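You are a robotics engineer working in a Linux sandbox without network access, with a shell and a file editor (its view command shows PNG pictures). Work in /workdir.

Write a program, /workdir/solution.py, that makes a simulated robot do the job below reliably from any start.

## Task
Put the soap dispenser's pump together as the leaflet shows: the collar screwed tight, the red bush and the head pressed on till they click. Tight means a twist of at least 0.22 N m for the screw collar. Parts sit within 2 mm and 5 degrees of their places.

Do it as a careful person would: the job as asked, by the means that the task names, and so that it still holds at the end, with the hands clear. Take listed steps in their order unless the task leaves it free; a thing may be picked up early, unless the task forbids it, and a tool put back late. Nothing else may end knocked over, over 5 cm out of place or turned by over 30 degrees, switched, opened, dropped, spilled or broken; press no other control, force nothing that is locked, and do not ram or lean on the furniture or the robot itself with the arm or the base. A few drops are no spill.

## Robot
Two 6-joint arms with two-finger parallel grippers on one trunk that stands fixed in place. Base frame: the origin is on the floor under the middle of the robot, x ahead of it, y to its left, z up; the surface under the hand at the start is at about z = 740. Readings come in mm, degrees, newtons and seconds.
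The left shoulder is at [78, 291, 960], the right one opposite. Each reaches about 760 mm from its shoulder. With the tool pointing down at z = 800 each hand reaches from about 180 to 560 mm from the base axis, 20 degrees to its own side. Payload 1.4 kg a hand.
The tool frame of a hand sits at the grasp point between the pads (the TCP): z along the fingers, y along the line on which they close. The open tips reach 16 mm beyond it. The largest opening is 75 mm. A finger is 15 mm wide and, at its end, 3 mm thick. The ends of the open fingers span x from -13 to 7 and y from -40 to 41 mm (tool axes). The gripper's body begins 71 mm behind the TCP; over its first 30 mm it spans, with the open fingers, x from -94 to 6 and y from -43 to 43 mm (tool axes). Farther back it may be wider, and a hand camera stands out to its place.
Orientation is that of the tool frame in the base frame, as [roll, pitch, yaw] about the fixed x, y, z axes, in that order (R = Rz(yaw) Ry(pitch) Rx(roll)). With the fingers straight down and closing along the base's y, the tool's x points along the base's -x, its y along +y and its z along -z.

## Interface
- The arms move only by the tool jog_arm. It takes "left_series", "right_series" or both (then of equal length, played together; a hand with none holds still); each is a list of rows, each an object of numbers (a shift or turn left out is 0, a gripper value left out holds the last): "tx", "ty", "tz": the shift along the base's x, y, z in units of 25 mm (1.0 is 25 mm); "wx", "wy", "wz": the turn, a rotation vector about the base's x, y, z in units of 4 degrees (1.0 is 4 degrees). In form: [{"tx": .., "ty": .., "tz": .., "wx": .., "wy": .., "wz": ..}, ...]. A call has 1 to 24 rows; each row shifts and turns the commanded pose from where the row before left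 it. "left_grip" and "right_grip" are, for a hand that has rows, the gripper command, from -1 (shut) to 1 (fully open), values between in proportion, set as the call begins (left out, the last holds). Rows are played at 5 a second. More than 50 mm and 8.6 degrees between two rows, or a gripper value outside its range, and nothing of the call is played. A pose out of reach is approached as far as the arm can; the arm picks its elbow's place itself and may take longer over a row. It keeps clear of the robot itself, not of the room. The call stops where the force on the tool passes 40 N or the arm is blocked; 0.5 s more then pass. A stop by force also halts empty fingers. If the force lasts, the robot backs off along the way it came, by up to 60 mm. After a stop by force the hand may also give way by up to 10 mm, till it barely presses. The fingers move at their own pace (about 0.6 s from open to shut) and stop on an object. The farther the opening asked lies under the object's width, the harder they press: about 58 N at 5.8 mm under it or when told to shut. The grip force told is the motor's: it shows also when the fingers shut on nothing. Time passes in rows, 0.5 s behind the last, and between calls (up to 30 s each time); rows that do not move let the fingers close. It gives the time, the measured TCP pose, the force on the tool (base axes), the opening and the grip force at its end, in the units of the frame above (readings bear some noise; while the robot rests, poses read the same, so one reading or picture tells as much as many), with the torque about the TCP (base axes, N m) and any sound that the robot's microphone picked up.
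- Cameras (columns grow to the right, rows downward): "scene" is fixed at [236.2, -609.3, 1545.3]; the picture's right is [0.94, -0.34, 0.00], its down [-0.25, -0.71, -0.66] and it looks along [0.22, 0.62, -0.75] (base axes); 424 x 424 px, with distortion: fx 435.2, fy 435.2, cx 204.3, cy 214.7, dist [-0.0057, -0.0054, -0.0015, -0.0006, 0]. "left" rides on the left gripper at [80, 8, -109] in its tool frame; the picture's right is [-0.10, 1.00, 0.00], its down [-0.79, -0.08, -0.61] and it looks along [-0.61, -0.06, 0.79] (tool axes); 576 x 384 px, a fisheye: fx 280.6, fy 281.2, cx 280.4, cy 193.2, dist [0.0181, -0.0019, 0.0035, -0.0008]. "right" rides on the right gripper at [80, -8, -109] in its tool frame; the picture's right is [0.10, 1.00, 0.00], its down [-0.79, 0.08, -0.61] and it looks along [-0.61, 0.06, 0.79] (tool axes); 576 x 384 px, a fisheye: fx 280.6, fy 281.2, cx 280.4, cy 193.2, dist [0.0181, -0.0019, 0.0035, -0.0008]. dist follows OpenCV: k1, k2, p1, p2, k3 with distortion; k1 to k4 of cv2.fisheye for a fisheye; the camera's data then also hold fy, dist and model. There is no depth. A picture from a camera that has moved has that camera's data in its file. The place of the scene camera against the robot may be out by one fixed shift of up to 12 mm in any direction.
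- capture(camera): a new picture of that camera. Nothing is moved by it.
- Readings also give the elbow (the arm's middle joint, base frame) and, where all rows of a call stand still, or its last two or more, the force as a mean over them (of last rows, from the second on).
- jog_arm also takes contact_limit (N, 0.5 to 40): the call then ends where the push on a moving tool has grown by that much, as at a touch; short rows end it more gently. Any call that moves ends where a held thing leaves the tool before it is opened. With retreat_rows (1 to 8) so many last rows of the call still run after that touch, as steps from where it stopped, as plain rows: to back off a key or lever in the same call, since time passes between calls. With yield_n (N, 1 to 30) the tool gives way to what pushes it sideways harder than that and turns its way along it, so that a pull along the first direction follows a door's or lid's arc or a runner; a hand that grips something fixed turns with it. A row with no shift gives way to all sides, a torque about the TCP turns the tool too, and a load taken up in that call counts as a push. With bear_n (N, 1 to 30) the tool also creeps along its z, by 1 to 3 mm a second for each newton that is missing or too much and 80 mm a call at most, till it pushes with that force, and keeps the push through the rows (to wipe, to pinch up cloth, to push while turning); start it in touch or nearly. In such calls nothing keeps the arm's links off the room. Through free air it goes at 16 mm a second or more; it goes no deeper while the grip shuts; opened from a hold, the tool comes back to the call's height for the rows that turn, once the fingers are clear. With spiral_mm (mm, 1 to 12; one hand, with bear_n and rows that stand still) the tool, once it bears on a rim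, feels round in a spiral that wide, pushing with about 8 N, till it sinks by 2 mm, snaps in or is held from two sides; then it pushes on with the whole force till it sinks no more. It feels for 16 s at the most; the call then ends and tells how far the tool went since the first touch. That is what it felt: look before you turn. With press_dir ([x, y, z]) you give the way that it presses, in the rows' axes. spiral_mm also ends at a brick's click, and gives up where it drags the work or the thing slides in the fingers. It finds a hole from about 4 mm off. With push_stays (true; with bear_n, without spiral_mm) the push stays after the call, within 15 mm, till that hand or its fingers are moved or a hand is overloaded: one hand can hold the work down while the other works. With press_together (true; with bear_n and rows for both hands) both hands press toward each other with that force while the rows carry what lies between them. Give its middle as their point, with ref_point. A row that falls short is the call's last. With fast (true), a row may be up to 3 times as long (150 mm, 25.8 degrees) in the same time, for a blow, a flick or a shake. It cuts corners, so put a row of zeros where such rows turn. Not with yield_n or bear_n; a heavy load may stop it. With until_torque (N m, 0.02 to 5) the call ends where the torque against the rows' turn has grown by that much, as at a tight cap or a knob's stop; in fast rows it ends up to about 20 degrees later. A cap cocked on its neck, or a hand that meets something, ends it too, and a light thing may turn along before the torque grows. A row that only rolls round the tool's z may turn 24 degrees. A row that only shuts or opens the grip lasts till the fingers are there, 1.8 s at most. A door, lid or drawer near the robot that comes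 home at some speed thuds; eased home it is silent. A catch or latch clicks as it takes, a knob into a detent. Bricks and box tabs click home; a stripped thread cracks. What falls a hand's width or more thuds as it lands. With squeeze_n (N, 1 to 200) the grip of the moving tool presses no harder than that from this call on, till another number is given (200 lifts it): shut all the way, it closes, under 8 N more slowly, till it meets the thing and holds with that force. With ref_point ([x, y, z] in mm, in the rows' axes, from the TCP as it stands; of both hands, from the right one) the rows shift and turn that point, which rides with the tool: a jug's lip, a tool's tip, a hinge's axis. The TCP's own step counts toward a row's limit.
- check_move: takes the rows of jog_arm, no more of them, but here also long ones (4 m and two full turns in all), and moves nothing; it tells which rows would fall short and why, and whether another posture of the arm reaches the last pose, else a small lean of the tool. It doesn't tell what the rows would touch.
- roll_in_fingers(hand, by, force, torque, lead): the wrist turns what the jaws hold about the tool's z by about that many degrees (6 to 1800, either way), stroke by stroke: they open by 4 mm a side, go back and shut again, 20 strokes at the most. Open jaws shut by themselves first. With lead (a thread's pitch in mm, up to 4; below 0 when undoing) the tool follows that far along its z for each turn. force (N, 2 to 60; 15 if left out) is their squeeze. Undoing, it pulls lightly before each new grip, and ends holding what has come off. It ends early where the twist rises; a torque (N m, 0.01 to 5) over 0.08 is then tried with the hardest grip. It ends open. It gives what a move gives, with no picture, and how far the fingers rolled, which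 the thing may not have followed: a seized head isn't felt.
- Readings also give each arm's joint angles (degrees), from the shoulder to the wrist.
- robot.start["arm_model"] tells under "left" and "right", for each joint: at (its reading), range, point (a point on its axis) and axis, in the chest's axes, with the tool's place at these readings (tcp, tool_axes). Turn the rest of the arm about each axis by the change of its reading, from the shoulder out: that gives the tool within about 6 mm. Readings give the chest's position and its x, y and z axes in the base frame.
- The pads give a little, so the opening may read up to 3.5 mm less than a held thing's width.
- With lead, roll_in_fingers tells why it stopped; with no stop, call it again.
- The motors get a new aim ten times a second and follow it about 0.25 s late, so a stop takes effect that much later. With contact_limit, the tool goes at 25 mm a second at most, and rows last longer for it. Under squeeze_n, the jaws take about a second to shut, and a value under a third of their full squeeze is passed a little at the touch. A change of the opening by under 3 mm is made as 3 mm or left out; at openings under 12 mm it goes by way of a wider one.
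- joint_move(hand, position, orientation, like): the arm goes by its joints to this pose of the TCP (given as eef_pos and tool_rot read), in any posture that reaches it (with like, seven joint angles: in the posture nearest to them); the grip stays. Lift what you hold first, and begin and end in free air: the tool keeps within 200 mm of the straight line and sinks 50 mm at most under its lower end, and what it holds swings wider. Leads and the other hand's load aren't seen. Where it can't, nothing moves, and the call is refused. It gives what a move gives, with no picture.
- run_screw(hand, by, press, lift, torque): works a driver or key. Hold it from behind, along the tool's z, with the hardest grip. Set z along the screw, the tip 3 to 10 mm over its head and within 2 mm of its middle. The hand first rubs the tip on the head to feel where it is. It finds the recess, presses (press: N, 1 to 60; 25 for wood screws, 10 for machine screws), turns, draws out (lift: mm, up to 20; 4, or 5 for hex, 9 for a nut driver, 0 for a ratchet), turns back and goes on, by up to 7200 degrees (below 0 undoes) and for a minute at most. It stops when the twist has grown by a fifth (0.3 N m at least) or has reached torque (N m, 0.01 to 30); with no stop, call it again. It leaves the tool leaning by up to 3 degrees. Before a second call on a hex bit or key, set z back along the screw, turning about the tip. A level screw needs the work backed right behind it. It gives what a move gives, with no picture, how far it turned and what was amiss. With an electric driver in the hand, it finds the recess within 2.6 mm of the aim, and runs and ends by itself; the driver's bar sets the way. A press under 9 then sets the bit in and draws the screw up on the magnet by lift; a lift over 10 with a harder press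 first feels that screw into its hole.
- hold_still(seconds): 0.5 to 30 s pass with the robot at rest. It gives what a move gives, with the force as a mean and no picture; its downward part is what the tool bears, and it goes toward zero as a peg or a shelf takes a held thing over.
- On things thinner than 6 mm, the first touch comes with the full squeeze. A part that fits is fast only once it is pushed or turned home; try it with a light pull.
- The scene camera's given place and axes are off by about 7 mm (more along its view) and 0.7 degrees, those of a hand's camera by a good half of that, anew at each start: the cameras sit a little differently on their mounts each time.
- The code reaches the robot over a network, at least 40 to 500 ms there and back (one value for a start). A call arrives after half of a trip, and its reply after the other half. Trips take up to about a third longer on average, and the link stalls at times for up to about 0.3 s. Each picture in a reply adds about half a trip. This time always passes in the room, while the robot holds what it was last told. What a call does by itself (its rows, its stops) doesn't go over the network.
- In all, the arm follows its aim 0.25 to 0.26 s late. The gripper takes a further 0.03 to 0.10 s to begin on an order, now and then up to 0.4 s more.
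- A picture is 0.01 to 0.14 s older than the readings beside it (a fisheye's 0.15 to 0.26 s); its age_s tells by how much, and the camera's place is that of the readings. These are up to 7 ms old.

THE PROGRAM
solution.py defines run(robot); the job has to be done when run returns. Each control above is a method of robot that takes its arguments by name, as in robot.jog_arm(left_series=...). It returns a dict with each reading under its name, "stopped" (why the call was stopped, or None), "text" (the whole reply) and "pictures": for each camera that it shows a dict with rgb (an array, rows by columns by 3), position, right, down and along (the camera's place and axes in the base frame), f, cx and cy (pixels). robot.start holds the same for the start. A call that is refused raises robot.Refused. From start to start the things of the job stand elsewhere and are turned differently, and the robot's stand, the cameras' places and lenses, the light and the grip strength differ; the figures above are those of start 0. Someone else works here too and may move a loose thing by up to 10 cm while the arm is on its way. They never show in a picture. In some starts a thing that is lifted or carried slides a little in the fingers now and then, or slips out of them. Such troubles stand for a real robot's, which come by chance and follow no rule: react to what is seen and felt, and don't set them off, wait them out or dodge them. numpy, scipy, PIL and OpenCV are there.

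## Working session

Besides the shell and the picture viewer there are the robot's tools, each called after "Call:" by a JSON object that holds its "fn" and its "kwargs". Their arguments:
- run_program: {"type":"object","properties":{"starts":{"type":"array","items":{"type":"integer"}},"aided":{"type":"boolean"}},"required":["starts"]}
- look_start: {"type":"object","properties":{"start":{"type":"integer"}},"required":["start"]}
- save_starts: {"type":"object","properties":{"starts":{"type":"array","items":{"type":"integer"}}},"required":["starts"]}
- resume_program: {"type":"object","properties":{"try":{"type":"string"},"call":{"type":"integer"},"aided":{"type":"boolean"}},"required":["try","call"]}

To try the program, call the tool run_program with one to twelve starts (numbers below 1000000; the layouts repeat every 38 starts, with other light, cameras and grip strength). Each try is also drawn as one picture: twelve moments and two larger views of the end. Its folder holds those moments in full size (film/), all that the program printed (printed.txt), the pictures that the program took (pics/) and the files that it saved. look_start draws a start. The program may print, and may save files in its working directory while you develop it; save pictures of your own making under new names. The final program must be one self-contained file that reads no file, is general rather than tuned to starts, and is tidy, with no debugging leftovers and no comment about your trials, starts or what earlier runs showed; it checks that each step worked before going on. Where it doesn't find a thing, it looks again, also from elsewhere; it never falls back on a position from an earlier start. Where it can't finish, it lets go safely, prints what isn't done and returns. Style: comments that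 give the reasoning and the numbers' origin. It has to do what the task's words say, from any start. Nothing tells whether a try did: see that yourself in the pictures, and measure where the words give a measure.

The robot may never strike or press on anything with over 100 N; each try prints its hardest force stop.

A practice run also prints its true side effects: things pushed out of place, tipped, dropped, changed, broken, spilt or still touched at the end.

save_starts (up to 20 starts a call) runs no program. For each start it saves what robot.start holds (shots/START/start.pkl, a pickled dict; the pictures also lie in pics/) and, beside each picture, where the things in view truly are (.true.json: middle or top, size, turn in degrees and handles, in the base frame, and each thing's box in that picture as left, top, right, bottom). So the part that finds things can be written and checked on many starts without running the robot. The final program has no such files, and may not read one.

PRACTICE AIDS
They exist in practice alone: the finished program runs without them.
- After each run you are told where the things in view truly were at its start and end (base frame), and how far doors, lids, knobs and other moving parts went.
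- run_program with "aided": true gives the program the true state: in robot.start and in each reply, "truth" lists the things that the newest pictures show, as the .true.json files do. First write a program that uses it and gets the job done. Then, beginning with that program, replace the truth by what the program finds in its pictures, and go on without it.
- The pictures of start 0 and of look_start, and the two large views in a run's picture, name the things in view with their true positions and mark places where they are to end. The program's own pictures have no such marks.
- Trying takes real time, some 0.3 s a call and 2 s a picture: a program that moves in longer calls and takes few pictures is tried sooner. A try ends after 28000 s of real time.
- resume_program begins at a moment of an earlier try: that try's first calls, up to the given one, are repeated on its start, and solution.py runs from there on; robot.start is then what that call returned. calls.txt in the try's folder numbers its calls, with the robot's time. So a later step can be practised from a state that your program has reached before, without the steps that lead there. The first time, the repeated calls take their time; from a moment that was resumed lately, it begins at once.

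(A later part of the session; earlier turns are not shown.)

```bash
cd /workdir && cat src/j_hands.py
```

```text
# ======================================================================================
# Taking a thing up, passing it from hand to hand, and setting it down.
# ======================================================================================

# How a thing is held to be put in: the height on it that the fingertips come down to, its width
# there, and the squeeze in N.  The rubber ring would go oval, so it is taken by its wall.
HOLDS = {'bottle': (127, 32, 40), 'ring': (6.3, 7, 12), 'barrel': (65, 31.5, 12),
         'tube': (63, 16, 12), 'ball': (2, 12, 8), 'spring': (22, 17, 12),
         'piston': (52, 9, 20), 'bush': (7.5, 21, 30), 'collar': (8, 41, 20), 'head': (13, 32, 30)}
WALL = 12.5         # from the ring's axis to the middle of the fingers
# What lies on its side or upside down is first taken from its foot, so that the top stays free for
# the other hand: the heights that the fingertips may come up to, and the width there.
SPARES = {'bottle': [(75, 60)], 'ring': [(8.4, 7)], 'barrel': [(45, 21.6), (20, 21.6)], 'tube': [(45, 6)],
          'spring': [(17, 17)], 'piston': [(36, 9)], 'bush': [(10, 21), (5, 16)], 'collar': [(10, 41)],
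          'head': [(10, 16)], 'ball': []}
HOVER = 35.0
STEEPEST = 42       # the most that the fingers may lean from a part's axis while it is put in

Grip = collections.namedtuple('Grip', 'cost arm T width opening')


def hand_on(floor, heading, pitch, aside=0):
    """The tool's pose, in a part's frame, with the lowest corner of the fingertips at `floor`.
    The corner is set off from the part's axis so that the axis crosses the pads."""
    R = hand_turn(heading, pitch)
    corner, sign = ((7, 0, 15.1), -1) if pitch >= 0 else ((-6, 0, 15.1), 1)
    off = sign * np.interp(abs(pitch), (0, 45, 90), (6, 0, -4))
    return pose(turn(heading * EZ) @ (off, aside, floor) - R @ corner, R)


def grips_on(name, floor, pitches, best, heading=0):
    """Tool poses all round a part, and a cost for how far each one's pitch is from the best."""
    options = np.array([(heading + h, pitch, aside) for h in range(0, 360, 15) for pitch in pitches
                        for aside in ((WALL, -WALL) if name == 'ring' else (0,))])
    return np.array([hand_on(floor, *option) for option in options]), np.abs(np.abs(options[:, 1] - 5) + 5 - best) / 15


def backed(T, distance):
    """Tool poses drawn back along the fingers."""
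    return T @ pose(-distance * EZ)


def hand_balls(side, opening, T):
    balls = arm_balls(side, opening)[6]
    return np.einsum('nij,mj->nmi', T[:, :3, :3], balls[:, :3]) + T[:, None, :3, 3], balls[:, 3]


def openings_for(name, grips, width):
    """Openings to come in with, widest first, each with the grips in which the fingers then pass the
    part's own flanges and spout, and close on nothing else."""
    def passes(opening, back):
        return ball_clearance(*hand_balls('left', opening, backed(grips, back)), [(SHAPES[name], np.eye(4))]) > 0.2

    closes = name == 'ring' or passes(width + 3, 0)
    return [(width + play, closes & np.all([passes(width + play, back) for back in (0, 6, 14)], 0)) for play in (14, 8, 4.5)]


def strain(q):
    """A cost that grows as the wrist leaves its middle and the joints near their ends."""
    margin = np.minimum(q - RANGES[:, 0], RANGES[:, 1] - q).min(-1)
    return np.nan_to_num(np.abs(q[..., 4]) / 20 + np.abs(q[..., 5]) / 60 + np.maximum(12 - margin, 0) / 3, nan=np.inf)


def rise_for(name):
    """How far a thing must rise to come free: the tube's stem is 60 mm deep in its holder."""
    return 72 if name == 'tube' else HOVER


def rate_grips(arms, name, grips, costs, width):
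    """Those of the grips with which a hand can get at a thing and lift it, best first."""
    T, rated = arms[0].belief.at(name), []
    openings = openings_for(name, grips, width)
    for arm in arms:
        stages = [backed(T @ grips, back) for back in (0, 6, 18, HOVER)] + [shifted(T @ grips, up * EZ) for up in (15, rise_for(name))]
        q = np.array([arm.motors_for(stage) for stage in stages])
        cost = costs + strain(q).max(0) + norm(T[:2, 3] - SHOULDERS[arm.side][:2]) / 200
        for k, (opening, passes) in enumerate(openings):
            some = np.flatnonzero(passes & np.isfinite(cost))
            room = np.array([clearance(arm, stage[some], opening, [name], mind_other=False) for stage in q])
            tight = np.maximum(6 - room[1:].min(0), 0) + 2 * np.maximum(1.5 - room[0], 0)
            rated += [Grip(cost[i] + 1.5 * k + more, arm, grips[i], width, opening)
                      for i, more, least in zip(some, tight, room.min(0)) if least > 0.3]
    return sorted(rated, key=lambda grip: grip.cost)


def choose_grip(arms, name):
    """A grip in which the thing can be put in, or else one from which the other hand can take it."""
    belief, (floor, width, _) = arms[0].belief, HOLDS[name]
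    uphill = np.degrees(np.arctan2(*belief.at(name)[2, 1::-1]))
    direct = rate_grips(arms, name, *grips_on(name, floor, range(-35, STEEPEST, 10), 15, uphill), width)
    if direct and direct[0].cost < 14:
        return direct[0]
    spares = []
    for top, width in SPARES[name]:
        grips, costs = grips_on(name, -top, range(-90, 91, 10), 0, -uphill)
        spares += rate_grips(arms, name, pose(R=turn(180 * EX)) @ grips, 0 * costs, width)
    rated, tried = [(grip.cost, grip) for grip in direct[:1]], []
    for grip in sorted(spares, key=lambda grip: grip.cost):
        if len(tried) < 25 and len(rated) < 8 and all(angle(grip.T[:3, 2], T[:3, 2]) > 8 or arm is not grip.arm for arm, T in tried):
            tried.append((grip.arm, grip.T))
            rated += [(grip.cost + 5 + taken.cost, grip) for taken, _ in meetings(grip.arm, name, grip.T, grip.width)[:1]]
    if not rated:
        raise Trouble('no hand can get at the ' + name)
    return min(rated, key=lambda pair: pair[0])[1]


def clasp(arm, name):
    """The shut fingers leave a thing as it was, but for bringing its axis to their middle.  The
    ring's wall is pinched where it is soft, and the ring tips by up to 13 degrees."""
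    belief, held = arm.belief, inverse(arm.tool) @ arm.belief.at(name)
    height = carry(inverse(held), 11 * EZ)[2]
    A = adjoint(inverse(held) @ pose(carry(held, height * EZ)))
    noise = spread(1, 2, 1.5, 8, 4, 5) if name == 'ring' else spread(0.3, 4, 0.3, 5, 1.5, 5)
    belief.attach(name, arm.side, A @ noise @ A.T)
    arm.load = name
    if name != 'ring':
        middle = belief.own(name) @ pose(height * EZ)
        across = middle.T[1, :3]
        H = np.array([np.r_[across, 0, 0, 0] / 0.15, np.r_[0, 0, 0, np.cross(EZ, across)] / 1.0])
        belief.learn(middle, H.T @ H, -H.T @ (middle.T[1, 3] / 0.15, np.degrees(across[2]) / 1.0))


def grasp(name, grip):
    """Comes in along the fingers, looking on the way, and shuts them on the thing."""
    arm, belief = grip.arm, grip.arm.belief
    log('grasp', name, arm.side, 'cost %.1f' % grip.cost, 'opening', grip.opening, 'pitch %.0f' % angle(-grip.T[:3, 2], EZ))
    arm.fingers(grip.opening)
    travel(arm, arm.motors_for(backed(belief.at(name) @ grip.T, HOVER)))
    planned = belief.at(name)
    for back in (14, 0):
        found = look(arm, [name] + landmarks(belief, name))[name]
        if not found or norm(gap(planned, belief.at(name))[:3]) > 12:
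            raise Trouble('the %s is not where it was' % name)
        arm.line(backed(belief.at(name) @ grip.T, back))
    look(arm, [name])
    ok = arm.settle(belief.at(name) @ grip.T, 13 * EZ, across=1.0, along=0.7, tilt=2.5, axis=belief.at(name)[:3, 2])
    log('   at grip', ok, gap(arm.tool, belief.at(name) @ grip.T))
    arm.fingers(0, HOLDS[name][2])
    log('   shut', arm.opening, arm.reply[arm.side + '_grasp_force'])
    # The pads give, so the opening reads up to 3.5 mm less than the width.
    if not -4 < arm.opening - grip.width < 2.5:
        arm.fingers(grip.opening)
        raise Trouble('the fingers did not close on the ' + name)
    clasp(arm, name)


def check_load(arm):
    if not look(arm, [arm.load])[arm.load]:
        raise Trouble('the %s is not in the fingers as it should be' % arm.load)


def pick(arms, name):
    """Takes a thing from where it is.  Returns the arm that holds it."""
    grip = choose_grip(arms, name)
    arm = grip.arm
    make_way(arm, arm.motors_for(np.array([backed(arm.belief.at(name) @ grip.T, back) for back in (0, HOVER)])))
    grasp(name, grip)
    arm.line(shifted(arm.tool, rise_for(name) * EZ))
    check_load(arm)
    log('   in hand', gap(inverse(grip.T), arm.belief.values[name]), arm.opening)
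    return arm


def fingertips(arm):
    """The height on the load that the fingers come down to."""
    corners = [(x, y * (arm.opening / 2 + 1), 15.1) for x in (7, -6) for y in (1, -1)]
    return carry(inverse(arm.belief.values[arm.load]), corners)[:, 2].min()


def held_well(arm):
    lean = angle(-arm.belief.values[arm.load][:3, 2], EZ)
    return arm.load == 'ball' or lean < STEEPEST + 8 and fingertips(arm) > HOLDS[arm.load][0] - 5


def meetings(giver, name, given, width):
    """Ways for the other hand to take a part that the giver holds with its tool at `given` in the
    part's frame: a list of (the taker's Grip, the giver's posture), empty if there is none."""
    taker, (floor, taken_width, _) = giver.other, HOLDS[name]
    grips, costs = grips_on(name, floor, (0, 15, 30), 15, np.degrees(np.arctan2(*given[1::-1, 1])))

    def hand_gaps(own, other):
        centres, radii = hand_balls(taker.side, own[0], backed(grips, own[1]))
        theirs, sizes = hand_balls(giver.side, other[0], backed(given[None], other[1]))
        return ((cdist(centres.reshape(-1, 3), theirs[0]) - sizes).min(1).reshape(len(grips), -1) - radii).min(1)

    # How the two hands clear each other depends on the grips alone: as the taker comes in and
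    # shuts, and as the giver opens and leaves.
    shut = np.min([hand_gaps((taken_width, 0), other) for other in ((width, 0), (width + 7, 0), (width + 7, 15))], 0)
    options = []
    for k, (opening, passes) in enumerate(openings_for(name, grips, taken_width)):
        gaps = np.min([shut] + [hand_gaps((opening, back), (width, 0)) for back in (0, 12, HOVER)], 0)
        options += [Grip(costs[i] + k + 2 * max(5 - gaps[i], 0), taker, grips[i], taken_width, opening)
                    for i in np.flatnonzero(passes & (gaps > 1))]
    options = sorted(options, key=lambda grip: grip.cost)[:16]
    if not options:
        return []

    # Where they meet is drawn by lot from the space in front of the robot, low places preferred.
    lot = np.random.default_rng(0)
    parts = np.tile(np.eye(4), (12000, 1, 1))
    parts[:, :3, :3] = Rotation.random(len(parts), lot).as_matrix()
    parts[:, :3, 3] = lot.uniform((300, -130, 850), (520, 130, 1020), (len(parts), 3))
    q = np.array([giver.motors_for(backed(parts @ given, back)) for back in (0, HOVER)])
    own = strain(q).max(0) + (parts[:, 2, 3] - 850) / 100
    some = np.argsort(own)[:min(800, np.isfinite(own).sum())]
    theirs = np.array([[taker.motors_for(backed(parts[some] @ grip.T, back)) for grip in options] for back in (0, HOVER)])
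    cost = own[some] + strain(theirs).max(0) + [[grip.cost] for grip in options]
    for k, i in zip(*np.unravel_index(np.argsort(cost, None)[:min(300, np.isfinite(cost).sum())], cost.shape)):
        grip, postures = options[k], q[:, some[i]]
        room = min(clearance(arm, stages, OPEN, [name], mind_other=False).min() for arm, stages in ((giver, postures), (taker, theirs[:, k, i])))
        if room > 20 and apart(*placed_balls(taker, theirs[:, k, i], grip.opening, False), giver, postures[:1], width).min() > 1:
            return [(grip._replace(cost=cost[k, i]), postures[0])]
    return []


def hand_over(giver):
    """Passes the load to the other hand, which takes it the right way round."""
    name, taker = giver.load, giver.other
    ways = meetings(giver, name, inverse(giver.belief.values[name]), giver.opening + 1)
    if not ways:
        raise Trouble('the other hand cannot take the ' + name)
    grip, posture = ways[0]
    make_way(giver, posture[None])
    travel(giver, posture, 25)
    check_load(giver)
    grasp(name, grip)
    giver.load = None
    giver.fingers(giver.opening + 8)
    giver.line(backed(giver.tool, HOVER))
    check_load(taker)
    log('   in hand', gap(inverse(grip.T), taker.belief.values[name]), taker.opening)
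    travel(giver, HOME[giver.side])
    return taker


def upright_at(arm, R, point):
    """The tool's pose nearest to the rotation R that holds the load upright with its foot at a point."""
    held = arm.belief.values[arm.load]
    R = swing(R @ held[:3, 2], EZ) @ R
    return pose(point - R @ held[:3, 3], R)


def choose_heading(arm, point, rise, skip=()):
    """The hand's best rotation for holding its load upright at a point and `rise` above it."""
    first = upright_at(arm, arm.tool[:3, :3], point)[:3, :3]
    tools = np.array([upright_at(arm, turn(h * EZ) @ first, point) for h in range(0, 360, 6)])
    q = np.array([arm.motors_for(shifted(tools, up * EZ)) for up in (0, rise)])
    room = np.min([clearance(arm, stage, skip=skip, mind_other=False) for stage in q], 0)
    cost = np.where(room > 3, strain(q).max(0) + np.maximum(12 - room, 0) / 3, np.inf)
    if not np.isfinite(cost.min()):
        raise Trouble('the %s arm cannot bring the %s there' % (arm.side, arm.load))
    return tools[cost.argmin(), :3, :3]


def release(arm, frame, noise, rise=HOVER):
    arm.belief.attach(arm.load, frame, noise)
    play, arm.load = 7 if arm.load == 'ring' else 10, None
    arm.fingers(arm.opening + play)
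    arm.line(shifted(arm.tool, rise * EZ))


def set_down(arm, spot):
    """Stands the load on the table."""
    belief, name, point = arm.belief, arm.load, np.r_[spot, TABLE]
    R = choose_heading(arm, point, HOVER, [name])
    above = arm.motors_for(upright_at(arm, R, point + HOVER * EZ))
    make_way(arm, above[None])
    travel(arm, above, 25)
    look(arm, [name] + landmarks(belief))
    arm.line(upright_at(arm, R, point + 6 * EZ))
    arm.settle(upright_at(arm, R, point + 4 * EZ), belief.values[name][:3, 3], across=5, along=2, tilt=1)
    arm.line(upright_at(arm, R, point - 5 * EZ), 3, free=False)
    log('   down', belief.at(name)[:3, 3], arm.force)
    release(arm, 'room', spread(3, 3, 2, 2, 2, 2))
    level(belief, name)
    belief.learn(belief.where(name), *resting(belief, name, belief.at(name)))
    if not look(arm, [name])[name]:
        raise Trouble('the %s did not stay where it was put' % name)
```

```bash
cd /workdir && cat src/k_fit.py src/l_screw.py; cat dev_hooks.py dev_setup.py
```

```text
# ======================================================================================
# Putting a part in.
# ======================================================================================

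# For each part, as heights of its foot above the bottle's: the rims that it must pass (whose, and
# where), where it is let go, and where it then rests.
BARREL = 77.6
MOUTH, STEM = BARREL + 80.2, 197
SEATS = {'ring': ([('bottle', 142)], 138.5, 136),
         'barrel': ([('ring', 146)], BARREL + 6, BARREL),
         'tube': ([('barrel', MOUTH), ('barrel', MOUTH - 60)], MOUTH - 62, 24),
         'ball': ([('barrel', MOUTH)], MOUTH - 0.5, 89),
         'spring': ([('barrel', MOUTH)], MOUTH - 20, 94),
         'piston': ([('barrel', MOUTH)], MOUTH - 18, 130),
         'bush': ([('piston', STEM), ('barrel', MOUTH)], MOUTH - 2, MOUTH - 5.8),
         'collar': ([('bottle', 149.5)], 140, 129),
         'head': ([('piston', STEM)], STEM - 3, STEM - 12)}


def on_axis(belief, host, height):
    """The point at a height above the bottle's foot that lies over the top of the host."""
    top = carry(belief.at(host), max(solid.high for solid in SHAPES[host]) * EZ)
    return np.r_[top[:2], belief.at('bottle')[2, 3] + height]


def watch(arm, points, postures):
    """Brings the other hand's camera to where it sees the points from the side."""
    helper, points, middle = arm.other, np.array(points), np.mean(points, 0)
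    own = bearing(helper, middle)
    q = vantage(helper, points, own + np.arange(-30, 31, 15), own, (150, 180, 220), (15, 25, 35), avoid=postures)
    if q is None:
        raise Trouble('no place for the second camera')
    travel(helper, q, opening=OPEN)


def foot_levers(arm):
    """How far the load's foot moves in the room for one degree of each joint."""
    foot = arm.belief.values[arm.load][:3, 3]
    return arm.tool[:3, :3] @ (adjoint(pose(-foot)) @ joint_levers(arm.q))[:3]


def foot_height(arm):
    return arm.belief.at(arm.load)[2, 3] - arm.belief.at('bottle')[2, 3]


def wiggle(arm, radius):
    """Draws the load twice round a spiral while it bears lightly on a rim, so that it finds the
    hole.  The wrist gives 5 mm to a newton, so the load's own circles are much smaller."""
    aim, steps = arm.aim, np.arange(22)
    spiral = (radius + steps[:, None] / 7) * np.c_[np.cos(0.6 * steps), np.sin(0.6 * steps)]
    aims = np.tile(aim, (24, 1))
    aims[:22, 3:5] += spiral @ np.linalg.inv(foot_levers(arm)[:2, 3:5]).T
    arm.play(aims)


def sight(arm, host):
    """Looks at the load and its host with both cameras."""
    about = [arm.load, host]
    found = [look(eye, about, steady=['spring']) for eye in (arm.other, arm)]
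    for name in about:
        if not any(f[name] for f in found):
            raise Trouble('the %s is not to be seen in its place' % name)


def enter(arm, R, host, rim, depth):
    """Lines the load up just over a rim, by both cameras, and dips it in."""
    belief, name = arm.belief, arm.load
    for _ in range(3):
        for height in (rim + 8, rim + 4):
            arm.line(upright_at(arm, R, on_axis(belief, host, height)), 6, free=False)
            sight(arm, host)
        # The shoulder alone takes it down, as every joint that moves adds to the scatter.
        way = foot_levers(arm)[:, 1]
        goal = upright_at(arm, R, on_axis(belief, host, rim) + 4 * way / way[2])
        ok = arm.settle(goal, belief.values[name][:3, 3], across=0.4, along=1.8, tilt=1.0, axis=unit(way))
        log('   lined up', ok, belief.at(name)[:3, 3] - on_axis(belief, host, rim), 'tilt %.1f' % angle(belief.at(name)[:3, 2], EZ))
        arm.step_joints(np.eye(6)[1] * (rim - depth - 1.5 - foot_height(arm)) / way[2])
        for radius in (2, 5, 5, None):
            log('   dipped', belief.at(name)[:3, 3] - on_axis(belief, host, rim), arm.force)
            if foot_height(arm) < rim - 0.7 * depth:
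                return
            if radius:
                wiggle(arm, radius)
    raise Trouble('the %s does not go into the %s' % (name, host))


def lower(arm, R, host, height):
    """Takes the load straight down, in steps so short that a snag pushes with a few newtons only."""
    belief, snags = arm.belief, 0
    for step in (6, 9, 12) + (15,) * 7:
        before = foot_height(arm)
        if before < height + 2.5:
            return
        aim = max(before - step, height)
        arm.line(upright_at(arm, R, on_axis(belief, host, aim)), 5, free=False)
        log('   lower', belief.at(arm.load)[:3, 3] - on_axis(belief, host, aim), arm.force)
        if foot_height(arm) > aim + 3:
            snags += 1
            if snags > 2:
                break
            wiggle(arm, 2)
    raise Trouble('the %s is stuck' % arm.load)


def insert(arm):
    belief, name = arm.belief, arm.load
    rims, free, _ = SEATS[name]
    (host, first), (_, last) = rims[0], rims[-1]
    above = STEM + 22 if name == 'collar' else first + 30
    R = choose_heading(arm, on_axis(belief, host, free), above - free, [name, *SEATS, 'bottle'])
    postures = arm.motors_for(np.array([upright_at(arm, R, on_axis(belief, host, h)) for h in (above, last, free)]))
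    watch(arm, [on_axis(belief, host, h) for h in (min(first, MOUTH) - 25, first, above - 10)], postures)
    travel(arm, postures[0])
    look(arm, [name])
    for host, rim in rims:
        if rim < first or name == 'collar':
            lower(arm, R, host, rim + 8)
        enter(arm, R, host, rim, min(4.5, rim - free))
    lower(arm, R, host, free)
    log('   in', belief.at(name)[:3, 3] - on_axis(belief, host, free), arm.force)
    look(arm.other, [name], steady=['spring'])
    return R


def press(arm, forces):
    """Pushes the load straight down, harder and harder, till it clicks.  Returns whether it did."""
    q, heard = arm.q, False
    for force in forces:
        aim = q + arm.bias + arm.strain_for(q, force)
        arm.play([*ramp_to(arm.aim, aim, 5), aim, aim, aim])
        log('   press', force, arm.force, arm.belief.at(arm.load)[:3, 3], arm.q - q)
        heard = bool(arm.reply.get('heard'))
        if heard:
            break
    arm.play(ramp_to(arm.aim, arm.q + arm.bias, 8))
    return heard


def seat(arm):
    belief, name = arm.belief, arm.load
    rims, _, height = SEATS[name]
    host = rims[-1][0]
    release(arm, 'bottle', np.zeros((6, 6)), 30 + 30 * (name in ('bush', 'collar')))
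    x, y, _ = carry(inverse(belief.at('bottle')), on_axis(belief, host, height))
    belief.put(name, pose((x, y, height), swing(belief.values[name][:3, 2], EZ) @ belief.values[name][:3, :3]), spread(0.5, 0.5, 1.5, 0.7, 0.7, 3), 'bottle')
    about = [name, 'bottle']
    look(arm.other, about, steady=['spring'])
    look(arm, about, steady=['spring'])
    log('   seated', belief.values[name][:3, 3], 'tilt %.1f' % angle(belief.at(name)[:3, 2], EZ))


# ======================================================================================
# Screwing the collar down.
# ======================================================================================

STACK = ['bottle', *SEATS][:-1]
WIDE = 52           # the opening with which the fingers swing back round the collar


def collar_grips(arm, centre, headings, pitches):
    """Postures with the fingers round the collar.  Their tips stay at one height while it sinks."""
    foot = np.r_[centre[:2], TABLE]
    return arm.motors_for(np.array([shifted(hand_on(143, *lean), foot) for lean in np.broadcast(headings, pitches)]))


def longest_run(good):
    edges = np.flatnonzero(np.diff(np.r_[0, good, 0])).reshape(-1, 2)
    return np.arange(*max(edges, key=np.ptp, default=(0, 0)))


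def plan_screwing(arm, foot):
    """For a bottle that stands at `foot`: how the other hand can hold its body, and which way and
    how far this one can then turn the collar.  Returns (cost, the turning arm, the holding hand's
    pose, its way back, the stroke's headings, the turning hand's pitch), or just (inf,)."""
    holder = arm.other
    holds = np.array([shifted(hand_on(floor, bearing(holder, foot) + h, pitch), foot) for h in range(-180, 180, 15)
                      for pitch, floor in ((74, 80), (78, 86), (82, 92), (67, 70), (-70, 80), (-80, 92))])
    backs = -50 * unit(holds[:, :3, 2] * (1, 1, 0))
    drawn = holds.copy()
    drawn[:, :3, 3] += backs
    q = np.array([holder.motors_for(holds), holder.motors_for(drawn)])
    room = np.min([clearance(holder, stage, OPEN, STACK, mind_other=False) for stage in q], 0)
    headings, best = bearing(arm, foot) + np.arange(130, -131, -5), (np.inf,)
    for pitch in (15, 25, 35):
        grips = collar_grips(arm, foot, headings, pitch)
        usable = clearance(arm, grips, WIDE, STACK, mind_other=False) > 10
        balls = placed_balls(arm, np.nan_to_num(grips), WIDE, False)
        for k in np.flatnonzero(room > 4):
            gaps = apart(*balls, holder, q[0, k][None], 62)
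            for margin in (8, 14):
                run = longest_run(usable & (gaps > margin))
                cost = 60 / (len(run) + 0.01) + strain(q[:, k]).max() / 4 + max(12 - room[k], 0) / 3 + (margin < 10)
                if len(run) > 7 and cost < best[0]:
                    best = cost, arm, holds[k], backs[k], headings[run], pitch
    return best


def hold_bottle(holder, hold, back):
    belief = holder.belief
    planned = belief.at('bottle')[:3, 3]
    holder.fingers(OPEN)
    travel(holder, holder.motors_for(shifted(hold, back)))
    for away in (back / 2, 0):
        look(holder, ['bottle'])
        goal = shifted(hold, belief.at('bottle')[:3, 3] - planned + away)
        holder.line(goal)
    holder.settle(goal, 10 * EZ, across=1.0, along=2, tilt=1.5)
    holder.fingers(0, 50)
    log('   holding', holder.opening)
    if abs(holder.opening - 59) > 4:
        raise Trouble('the fingers did not close on the bottle')


def twist(arm):
    """The clockwise twist that an arm's motors put on the collar, and the least of it that the other's take up."""
    return arm.reply[arm.side + '_moment'][2], -arm.reply[arm.other.side + '_moment'][2]


def tighten(arm, room):
    """Winds up the twist, for `room` degrees at most.  Returns whether it reached the mark."""
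    arm.fingers(0, 55)
    start = arm.q
    for want in (0.5, 0.7, 0.8, 0.9) + (1.0,) * 8 + (1.2,) * 8:
        arm.play([arm.q + arm.bias + arm.strain_for(arm.q, 5, want)] * 3)
        log('   tighten', want, twist(arm), (arm.q - start)[5])
        if twist(arm)[0] > 0.48 and twist(arm)[1] > 0.3:
            return True
        if norm(gap(arm.frames(start)[6], arm.tool)[3:]) > room:
            break
    return False


def swing_round(arm, path, end):
    here = norm(path - arm.q).argmin()
    arm.follow(path[np.linspace(here, end, abs(end - here) + 1).round().astype(int)])


def screw(arms):
    """One hand holds the bottle, as it would spin on the table at 0.2 N m; the other turns."""
    belief = arms[0].belief
    foot = belief.at('bottle')[:3, 3]
    plan = min((plan_screwing(arm, foot) for arm in arms), key=lambda plan: plan[0])
    if len(plan) == 1:
        raise Trouble('no room for a hand on the bottle')
    _, arm, hold, back, headings, pitch = plan
    log('screw', plan[0], arm.side, headings[[0, -1]], pitch)
    above = arm.motors_for(shifted(arm.frames(collar_grips(arm, foot, headings, pitch))[:, 6], 60 * EZ))
    entry = np.argmin(np.nan_to_num(strain(above), nan=np.inf))
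    travel(arm.other, HOME[arm.other.side])
    travel(arm, above[entry])
    look(arm, ['collar', 'bottle'])
    hold_bottle(arm.other, hold, back)
    path = collar_grips(arm, belief.at('collar')[:3, 3], headings, pitch)
    arm.line(arm.frames(path[entry])[6], opening=WIDE)
    for stroke in range(1500 // int(np.ptp(headings)) + 3):
        swing_round(arm, path, 0)
        if stroke < 3:
            look(arm, ['collar', 'bottle'])
            path = collar_grips(arm, belief.at('collar')[:3, 3], headings, pitch)
        arm.settle(arm.frames(path[0])[6], 13 * EZ, across=1.2, along=2, tilt=2)
        arm.fingers(0, 20)
        if abs(arm.opening - 40) > 3:
            raise Trouble('the fingers did not close on the collar')
        stopped = arm.follow(path[1:-4], free=False, push=5, until_torque=0.15)
        log('   stroke', stopped, twist(arm))
        tight = (stopped or twist(arm)[0] > 0.2) and tighten(arm, 20)
        arm.play([arm.q + arm.bias] * 2)
        arm.fingers(WIDE)
        if tight:
            break
    else:
        raise Trouble('the collar does not get tight')
    swing_round(arm, path, entry)
    arm.line(shifted(arm.tool, 55 * EZ))
    arm.other.fingers(OPEN)
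    arm.other.line(shifted(arm.other.tool, back))
    belief.loosen('bottle', spread(3, 3, 0, 0, 0, 10))
    belief.put('collar', pose(SEATS['collar'][2] * EZ), spread(0.5, 0.5, 3, 1, 1, 3), 'bottle')
    look(arm.other, ['bottle', 'collar'])
    log('   collar', belief.values['collar'][:3, 3])


# ---------------------------------------------------------------- development hooks
import os, pickle, time, sys
np.set_printoptions(suppress=True, linewidth=200, precision=2)
LOG = open('log.txt', 'w', buffering=1)
def log(*a): print(*a, file=LOG)
NAMES={'soap dispenser':'bottle','seal ring':'ring','pump barrel':'barrel','dip tube':'tube','valve ball':'ball','pump spring':'spring','pump piston':'piston','guide bush':'bush','screw collar':'collar','pump head':'head','leaflet':'leaflet'}
def tname(t): return NAMES.get(t['name']) or {320:'long',256:'short'}.get(int(t['size'][0]),t['name'])
HALF=dict(bottle=71,ring=5,barrel=40,tube=35,ball=6,spring=18,piston=33.5,bush=7.5,collar=11.4,head=13,long=37,short=31,leaflet=133)
def tpose(t):
    n=tname(t); T=pose([*t['centre'][:2],t['foot_top_z'][0]],turn(t['yaw']*EZ))
    if n=='head': T=T@pose([0,13,0],turn(-90*EZ))
    if n=='leaflet': T=T@pose([0,-96,0],turn(90*EZ))
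    return T
class Spy:
    def __init__(s,robot): s.robot=robot; s.start=robot.start; s.Refused=robot.Refused; s.calls=0; s.truth={}; s.pics=0; s.t0=time.time(); s.take(robot.start)
    def take(s,r):
        for t in r.get('truth') or []: s.truth[tname(t)]=t
    def __getattr__(s,n):
        def call(**k):
            if s.calls>BUDGET[0]: raise SystemError('call budget')
            r=getattr(s.robot,n)(**k); s.calls+=1; s.take(r)
            if n=='capture': s.pics+=1; s.last_pic=r['pictures'][k['camera']]
            odd=' / '.join(l for l in r['text'].split('\n') if l and not l.startswith(('left_','right_','chest','t:','truth','left joints','right joints')))
            if n!='capture' and (r.get('stopped') or odd): log('   !',s.calls,n,r.get('stopped'),'|',odd[:400])
            return r
        return call
BUDGET=[700]; SPY=[None]; SHOTS=[]
def picture(view,marks,tag,crop=25,size=420):
    im=(255*np.clip(view.rgb[:,:,::-1]/200,0,1)**.75).astype(np.uint8); lo=np.zeros(2,int)
    marks=[m for m in marks if len(m[0])]
    if crop is not None and marks:
        U=np.vstack([m[0] for m in marks if m[2]] or [m[0] for m in marks]); lo=np.maximum(U.min(0)-crop,0).astype(int); hi=(U.max(0)+crop).astype(int); im=im[lo[1]:hi[1],lo[0]:hi[0]]
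    z=size/max(im.shape[:2]); im=cv2.resize(im,None,fx=z,fy=z,interpolation=cv2.INTER_CUBIC)
    for U,c,_ in marks:
        for u in (U-lo+.5)*z-.5: cv2.circle(im,(int(round(u[0])),int(round(u[1]))),0,c,-1)
    im=np.ascontiguousarray(im[::-1,::-1]); cv2.putText(im,tag,(2,12),cv2.FONT_HERSHEY_SIMPLEX,.42,(0,255,255),1,cv2.LINE_AA)
    os.makedirs('ov',exist_ok=True); cv2.imwrite('ov/%03d.jpg'%SPY[0].pics,im,[cv2.IMWRITE_JPEG_QUALITY,92])
_fit_thing=fit_thing; _look=look; MARKS=[]
def fit_thing(arm,view,name,noise=0.0):
    seen,f=_fit_thing(arm,view,name,noise); ok=f.count>0
    log('      fit',name+'*'*(np.ndim(noise)>0),f.count,'share %.2f surprise %.1f'%(f.share,f.surprise),gap(seen.T,f.T))
    if ok:
        u=f.outline.project(f.T)[0]; main=name not in('long','short','leaflet','bottle')
        MARKS.extend([(u[f.found>.5],(0,255,0),main),(u[f.found<=.5],(0,0,255),main)])
    return seen,f
def look(arm,names,view=None,steady=()):
    view=view or arm.photo(); MARKS.clear(); b=arm.belief
    log('   look #%d'%SPY[0].pics,arm.side,'call',SPY[0].calls)
    r=_look(arm,names,view,steady); picture(view,MARKS,'%d %s %s'%(SPY[0].pics,arm.side,','.join(names)))
    pickle.dump(dict(pic=SPY[0].last_pic,grey=arm.grey,side=arm.side,names=names,camera=b.camera(arm.side).T,things={n:b.at(n) for n in SHAPES if n in b.values},tools={a.side:(a.tool,a.opening) for a in (arm,arm.other)},truth=dict(SPY[0].truth)),open('ov/%03d.pkl'%SPY[0].pics,'wb'))
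    return r
def compare(b,names):
    for n in names:
        t=SPY[0].truth.get(n)
        if t and n in b.values:
            T=b.at(n); log('      %-7s belief'%n,carry(T,[13*(n=='head'),0,HALF[n]]),'tilt %.1f'%angle(T[:3,2],EZ),'sd',np.sqrt(np.diag(b.doubt(b.where(n))))[:3],'truth',t['centre'],t['tilt'],t['foot_top_z'])

_play=Arm.play; FL=open('forces.txt','w',buffering=1)
def play(self,aims,opening=None,**o):
    r=_play(self,aims,opening,**o)
    if not r: print(self.side,*np.r_[self.aim,self.q,self.bias,self.force,self.reply[self.side+'_moment']].round(3),file=FL)
    return r
Arm.play=play

def setup(robot):
    robot=SPY[0]=Spy(robot); b=Belief(SHAPES); arms={s:Arm(s,robot,b) for s in SIDES}
    arms['left'].other,arms['right'].other=arms['right'],arms['left']
    for s,a in arms.items():
        a.grey=table_grey(robot.start['pictures'][s]); f=learn_mount(a,View(robot.start['pictures'][s],a.grey)); log('mount',f.count,f.share,f.surprise)
    def from_truth():
        for n,t in robot.truth.items():
            if n in SHAPES and n not in b.values and t['tilt']<3: b.put(n,tpose(t),spread(.6,.6,.1,.1,.1,.5) if n not in('piston','tube') else spread(.6,.6,.3,1,1,1))
    from_truth()
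    for s,a in arms.items(): travel(a,HOME[s])
    for s,a in arms.items():
        k=1 if s=='left' else -1
        for p,hd,pt in (((300,300,1010),0,15),((330,130,990),-40,25),((400,430,980),-50,20)):
            travel(a,a.motors_for(pose([p[0],k*p[1],p[2]],hand_turn(k*hd,pt)))); v=a.photo(); from_truth(); learn_mount(a,v)
            look(a,[n for n in('long','short','bottle','collar','ring','bush','head','ball','barrel') if n in b.values],v)
        travel(a,HOME[s])
    return robot,b,list(arms.values())
def station(b):
    G=np.array([(x,y,TABLE+6) for x in range(300,401,10) for y in range(-100,101,10)],float)
    db=np.min([SHAPES[n][0].distance(carry(inverse(b.at(n)),G)) for n in('long','short')],0)
    dp=np.min([norm(G[:,:2]-b.at(n)[:2,3]) for n in SEATS if n in b.values],0)
    cost=norm((G[:,:2]-[350,0])*[1,1.3])+3*np.maximum(0,85-dp)+2*np.maximum(0,60-db)+1e3*(db<40)
    return G[cost.argmin(),:2]
import traceback
def guarded(f):
    def run(robot):
        try: f(robot)
        except Exception: log(traceback.format_exc()); print('FAILED',traceback.format_exc()[-200:])
        log('time',time.time()-SPY[0].t0,'calls',SPY[0].calls,'cpu',time.process_time())
    return run

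def resync(b,n):
    t=SPY[0].truth[n]
    if norm(carry(b.at(n),[13*(n=='head'),0,HALF[n]])-t['centre'])>8 and t['tilt']<3: log('MOVED',n); b.put(n,tpose(t),spread(.6,.6,.1,.1,.1,.5)); return True
def pick2(arms,n):
    try: return pick(arms,n)
    except Trouble as e:
        log('TROUBLE',e); b=arms[0].belief
        if 'not where' not in str(e) or not resync(b,n): raise
        return pick(arms,n)

import base64, zlib
def checkpoint(arms,tag):
    b=arms[0].belief; sq={}
    pickle.dump(dict(b={k:v for k,v in b.__dict__.items() if k!='shapes'},sq=sq,calls=SPY[0].calls,pics=SPY[0].pics,truth=SPY[0].truth,
        arms=[{k:v for k,v in a.__dict__.items() if k not in('robot','belief','other','reply')} for a in arms]),open('ck_%s.pkl'%tag,'wb')); log('CHECKPOINT',tag,'call',SPY[0].calls)
def restore(robot):
    d=min([pickle.loads(zlib.decompress(base64.b64decode(c))) for c in CK],key=lambda d:sum(abs(d['b']['motors'][s][1]-robot.start[s+'_joint angles'][1])+abs(d['b']['motors'][s][2]-robot.start[s+'_joint angles'][3]) for s in SIDES)); robot=SPY[0]=Spy(robot); robot.calls,robot.pics=d['calls'],d['pics']; robot.truth={**d['truth'],**robot.truth}
    b=Belief(SHAPES); b.__dict__.update(d['b'])
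    arms=[Arm.__new__(Arm) for _ in SIDES]
    for a,o,s in zip(arms,arms[::-1],d['arms']): a.__dict__.update(s); a.robot,a.belief,a.other,a.reply=robot,b,o,robot.start
    return robot,b,arms
```

```bash
cd /workdir && cat tmp/g1.py tmp/cache.py tools_dev.py tools_fake.py; cat exp10.py; cat exp8.py | head -60; ls tmp/*.pkl | head -80
```

```text
"grip plans on the surveyed worlds"
exec(open('/workdir/tmp/cache.py').read())
log=lambda *a:0
for d in TAPES[int(sys.argv[1])::2]:
    robot,b,arms=fake_world(0); b.values,b.cov,b.frames=pickle.load(open('/workdir/tmp/all_%s.pkl'%d.split('/')[-1],'rb')); print(d[-8:],end=' '); t0=time.time()
    s=int(d.split('start')[1])%38
    if s in(0,3,14): b.values['bush']=pose(np.r_[b.at('bush')[:2,3],755],turn(180*EX))
    for n in ['bottle',*SEATS]:
        if n not in b.values: continue
        try:
            g=choose_grip(arms,n); p=angle(-g.T[:3,2],EZ); print('%s %s%.0f p%.0f o%d'%(n[:3],g.arm.side[0],g.cost,p,g.opening-g.width),end='')
            if p>50: m=meetings(g.arm,n,g.T,g.width)[0]; print(' >%.1f'%m[0].cost,m[0].opening-m[0].width,end='')
        except Trouble as e: print(n[:3],'NONE',end='')
        print(' |',end=' '); b.forget(n)
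    print('%.0fs'%(time.time()-t0),flush=True)
"caches the calibrated belief of each tape"
import sys; sys.path.insert(0,'/workdir')
import tools_dev; from tools_dev import *; tools_dev.load(globals()); exec(open('/workdir/tools_fake.py').read()); exec(open('/workdir/tools_rec.py').read())
import os
from tools_mont import mont
TAPES=[d for d in sorted(glob.glob('/workdir/runs/0[34][90]_start*')) if '030_' not in d]
def world(d):
    global log
    robot,b,arms=tape_world(d); views=[]; it=frames_of(robot,arms); rest=[]; f='/workdir/tmp/cal_%s.pkl'%d.split('/')[-1]; T={}
    for a,v,tag,t in it:
        if tag in('start','survey'):
            views.append(v); T=t
            if not os.path.exists(f): learn_mount(a,v)
        else: v.tag=tag; v.truth=t; rest.append(v)
    if not os.path.exists(f):
        l=log; log=lambda *a:0
        find_boards(arms,views); b.put('leaflet',find_leaflet(views),spread(5,25,.1,.1,.1,2)); log=l; pickle.dump((b.values,b.cov,b.frames),open(f,'wb'))
    b.values,b.cov,b.frames=pickle.load(open(f,'rb'))
    return robot,b,arms,views,rest,T
def draw(view,name,T,size=150):
    o=Outline(view,SHAPES[name],inverse(camera_of(view))@T,bodies_in(view,SHAPES),3)
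    if o.count<3: return np.zeros((size,size,3),np.uint8)
    return show(view,[(o.project(inverse(camera_of(view))@T)[0],(0,255,0))],size,crop=14)
import sys, glob, types, pickle, numpy as np, cv2
def source(upto='zz'):
    return ''.join(open(f).read() for f in sorted(glob.glob('/workdir/src/*.py')) if f.split('/')[-1][:len(upto)]<=upto)
def load(g,upto='zz'):
    for f in sorted(glob.glob('/workdir/src/*.py')):
        if f.split('/')[-1][:len(upto)]<=upto: exec(compile(open(f).read(),f,'exec'),g)
np.set_printoptions(suppress=True,linewidth=200,precision=2)
NAMES={'soap dispenser':'bottle','seal ring':'ring','pump barrel':'barrel','dip tube':'tube','valve ball':'ball','pump spring':'spring','pump piston':'piston','guide bush':'bush','screw collar':'collar','pump head':'head','leaflet':'leaflet'}
def tname(t): return NAMES.get(t['name']) or {320:'long',256:'short'}.get(int(t['size'][0]),t['name'])
HEIGHT=dict(bottle=142,ring=10,barrel=80,tube=70,ball=12,spring=36,piston=67,bush=15,collar=23,head=26,long=74,short=62,leaflet=265)
def tpose(t):
    "upright things only"
    a=np.radians(t['yaw']); T=np.eye(4); T[:2,:2]=[[np.cos(a),-np.sin(a)],[np.sin(a),np.cos(a)]]
    T[:3,3]=[*t['centre'][:2],t['foot_top_z'][0]]
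    if tname(t)=='head': T[:3,3]+=T[:3,1]*13; T[:3,:2]=np.c_[-T[:3,1],T[:3,0]]
    if tname(t)=='barrel': T[:3,3]-=T[:3,0]*1
    return T
def campose(pic):
    U,_,V=np.linalg.svd(np.c_[pic['right'],pic['down'],pic['along']]); T=np.eye(4); T[:3,:3]=U@V; T[:3,3]=pic['position']; return T
def show(view,marks,zoom=3,crop=None,gamma=.7,rot=True):
    "marks: list of (pixels,colour)"
    im=(255*np.clip(view.rgb[:,:,::-1]/220,0,1)**gamma).astype(np.uint8); lo=np.zeros(2,int)
    if crop is not None:
        U=np.vstack([m[0] for m in marks]); lo=np.maximum(U.min(0)-crop,0).astype(int); hi=(U.max(0)+crop).astype(int); im=im[lo[1]:hi[1],lo[0]:hi[0]]
    if zoom>20: zoom=max(1,zoom/max(im.shape[:2]))
    im=cv2.resize(im,None,fx=zoom,fy=zoom,interpolation=cv2.INTER_CUBIC)
    for U,c in marks:
        for u in (U-lo+.5)*zoom-.5: cv2.circle(im,(int(round(u[0])),int(round(u[1]))),1 if zoom>2.5 else 0,c,-1)
    return cv2.rotate(im,cv2.ROTATE_180) if rot else im
def grey_of(pic,View):
    v=View(pic,[100,100,100]); C=campose(pic)
    g=np.array([(x,y,740.) for x in range(220,660,8) for y in range(-450,450,8)]); u=v.pixel((g-C[:3,3])@C[:3,:3]); u=u[v.shows(u)&(u[:,1]<150+np.abs(u[:,0]-280)*.4)].astype(int)
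    c=v.rgb[u[:,1],u[:,0]]; m=np.median(c,0)
    for _ in range(3):
        r=np.log((c+1)/(m+1)); ok=(np.ptp(r,axis=1)<.12)&(abs(r.mean(1))<.4); m=np.median(c[ok],0)
    return m
"kinematic stand-in, exec after load()"
from tools_truth import truth
from scipy.spatial.transform import Rotation as Rot
import time
class Fake:
    def __init__(s):
        s.q={k:HOME[k].copy() for k in SIDES}; s.T={k:links(s.q[k])[6] for k in SIDES}; s.w={k:75. for k in SIDES}; s.start=s.read(); s.calls=0; s.rows=0; s.stop=0
    def read(s):
        r={'stopped':None,'text':''}
        for k in SIDES:
            q=s.q[k]; m=1 if k=='right' else -1; F=links(q)
            r[k+'_joint angles']=[m*q[0],q[1],0,q[2],q[3],90+m*q[4],m*q[5]]; r[k+'_eef_pos']=F[6,:3,3]+SHOULDERS[k]; r[k+'_elbow']=F[2,:3,3]+SHOULDERS[k]
            r[k+'_tool_rot']=Rot.from_matrix(F[6,:3,:3]).as_euler('xyz',True); r[k+'_grip_width']=s.w[k]; r[k+'_wrist_force']=[0,0,0]; r[k+'_grasp_force']=0
        return r
    def jog_arm(s,**o):
        s.calls+=1
        for k in SIDES:
            for row in o.get(k+'_series',[]):
                s.rows+=1; T=s.T[k]; s.T[k]=pose(T[:3,3]+25*np.array([row['tx'],row['ty'],row['tz']]),turn(4*np.array([row['wx'],row['wy'],row['wz']]))@T[:3,:3])
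                q=joints_for(s.T[k])
                if not np.isnan(q).any(): s.q[k]=np.clip(s.q[k],q-DEAD_BAND,q+DEAD_BAND)
            if k+'_grip' in o: s.w[k]=max((o[k+'_grip']+1)*37.5,s.stop if o[k+'_grip']<=-.99 else 0)
        return s.read()
def fake_world(layout):
    robot=Fake(); b=Belief(SHAPES); arms=[Arm(k,robot,b) for k in SIDES]; arms[0].other,arms[1].other=arms[1],arms[0]
    for t in truth(layout).values():
        n=tname(t)
        if n in SHAPES and t['tilt']<3:
            T=pose([*t['centre'][:2],t['foot_top_z'][0]],turn(t['yaw']*EZ))
            if n=='head': T=T@pose([0,13,0],turn(-90*EZ))
            if n=='leaflet': T=T@pose([0,-96,0],turn(90*EZ))
            b.put(n,T,spread(.5,.5,.1,.1,.1,.5))
    return robot,b,arms
def fake_from(f):
    d=pickle.load(open(f,'rb')); robot=Fake(); b=Belief(SHAPES); b.__dict__.update(d['b'])
    arms=[Arm.__new__(Arm) for _ in SIDES]
    for a,o,s in zip(arms,arms[::-1],d['arms']):
        a.__dict__.update(s); a.robot,a.belief,a.other=robot,b,o; robot.q[a.side]=a.q.copy(); a.bias=np.zeros(6); a.aim=a.q.copy(); robot.T[a.side]=links(a.q)[6]; robot.w[a.side]=a.opening
    return robot,b,arms
log=print
POSTS=(((300,300,1040),0,12),((250,390,1000),30,0),((400,430,1000),-50,20),((410,280,1030),0,15),((420,130,1020),-25,15),((300,120,1020),-15,3))
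@guarded
def run(robot):
    rec=[]; raw=robot
    def keep(n,r):
        d={k:v for k,v in r.items() if k not in('pictures','text')}
        d['pictures']={c:{k:v for k,v in p.items() if k!='rgb'} for c,p in (r.get('pictures') or {}).items()}; rec.append((n,d))
    class Rec:
        start=raw.start; Refused=raw.Refused
        def __getattr__(s,n):
            def call(**k):
                r=getattr(raw,n)(**k); keep(n,r); return r
            return call
    keep('start',raw.start)
    robot=SPY[0]=Spy(Rec()); b=Belief(SHAPES); arms={s:Arm(s,robot,b) for s in SIDES}
    arms['left'].other,arms['right'].other=arms['right'],arms['left']
    try:
        for s,a in arms.items():
            a.grey=table_grey(robot.start['pictures'][s]); f=learn_mount(a,View(robot.start['pictures'][s],a.grey))
        def from_truth():
            for n,t in robot.truth.items():
                if n in SHAPES and n not in b.values: b.put(n,tpose(t),spread(.6,.6,.1,.1,.1,.5))
        from_truth()
        for s,a in arms.items(): travel(a,HOME[s])
        for s,a in arms.items():
            k=1 if s=='left' else -1
            for p,hd,pt in POSTS:
                travel(a,joints_for(pose(np.subtract([p[0],k*p[1],p[2]],SHOULDERS[s]),hand_turn(k*hd,pt)))); v=a.photo(); rec[-1][1]['tag']='survey'; from_truth(); learn_mount(a,v)
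                _look(a,[n for n in('long','short','bottle') if n in b.values],v)
            travel(a,HOME[s])
        for s,a in arms.items():
            for n in ('ring','bush','barrel','spring','collar','head','ball'):
                c=np.array(robot.truth[n]['centre'],float)
                if (c[1]>0)!=(s=='left'): continue
                own=bearing(a,c)
                for off in (-35,35) if n!='ball' else (0,):
                    q=vantage(a,[c],own+np.arange(-60,61,15),own+off,distances=(200,230,260),dips=(40,50,60))
                    if q is None: log('no vantage',n); continue
                    travel(a,q); v=a.photo(); rec[-1][1]['tag']=n; _look(a,['long','short','bottle'],v)
            travel(a,HOME[s])
    finally:
        pickle.dump(rec,open('rec.pkl','wb'))
@guarded
def run(robot):
    robot=SPY[0]=Spy(robot); b=Belief(SHAPES); L,R=[Arm(s,robot,b) for s in SIDES]; L.other,R.other=R,L
    for a in (L,R):
        a.grey=table_grey(robot.start['pictures'][a.side]); learn_mount(a,View(robot.start['pictures'][a.side],a.grey)); travel(a,HOME[a.side])
    mid=np.array([330,-110,1080.]); travel(R,R.motors_for(pose([330,-110,1000],hand_turn(0,10))))
    q=vantage(L,[mid],[-90,-80,-70],-85,None,distances=(260,300),dips=(0,10)); travel(L,q); out=[]
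    for hd,w in ((0,75),(0,10),(-55,75),(-55,10),(90,75),(90,10)):
        R.follow([R.motors_for(pose([330,-110,1000],hand_turn(hd,10)))],opening=w); L.photo()
        out.append(dict(pic=SPY[0].last_pic,grey=L.grey,camera=b.camera('left').T,frames=R.frames(R.q),w=R.opening))
    pickle.dump(out,open('hand.pkl','wb'))
tmp/all_039_start0.pkl
tmp/all_039_start1.pkl
tmp/all_039_start10.pkl
tmp/all_039_start11.pkl
tmp/all_039_start12.pkl
tmp/all_039_start13.pkl
tmp/all_039_start14.pkl
tmp/all_039_start19.pkl
tmp/all_039_start21.pkl
tmp/all_039_start22.pkl
tmp/all_039_start3.pkl
tmp/all_039_start6.pkl
tmp/all_040_start15.pkl
tmp/all_040_start2.pkl
tmp/all_040_start26.pkl
tmp/all_040_start29.pkl
tmp/all_040_start32.pkl
tmp/all_040_start33.pkl
tmp/all_040_start39.pkl
tmp/all_040_start5.pkl
tmp/all_040_start52.pkl
tmp/all_040_start60.pkl
tmp/all_040_start7.pkl
tmp/all_040_start9.pkl
tmp/ba_out.pkl
tmp/cal_039_start0.pkl
tmp/cal_039_start1.pkl
tmp/cal_039_start10.pkl
tmp/cal_039_start11.pkl
tmp/cal_039_start12.pkl
tmp/cal_039_start13.pkl
tmp/cal_039_start14.pkl
tmp/cal_039_start19.pkl
tmp/cal_039_start21.pkl
tmp/cal_039_start22.pkl
tmp/cal_039_start3.pkl
tmp/cal_039_start6.pkl
tmp/cal_040_start15.pkl
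tmp/cal_040_start2.pkl
tmp/cal_040_start26.pkl
tmp/cal_040_start29.pkl
tmp/cal_040_start32.pkl
tmp/cal_040_start33.pkl
tmp/cal_040_start39.pkl
tmp/cal_040_start5.pkl
tmp/cal_040_start52.pkl
tmp/cal_040_start60.pkl
tmp/cal_040_start7.pkl
tmp/cal_040_start9.pkl
tmp/colours.pkl
tmp/prep_006_start4.pkl
tmp/prep_009_start16.pkl
tmp/prep_009_start4.pkl
tmp/prep_009_start8.pkl
```

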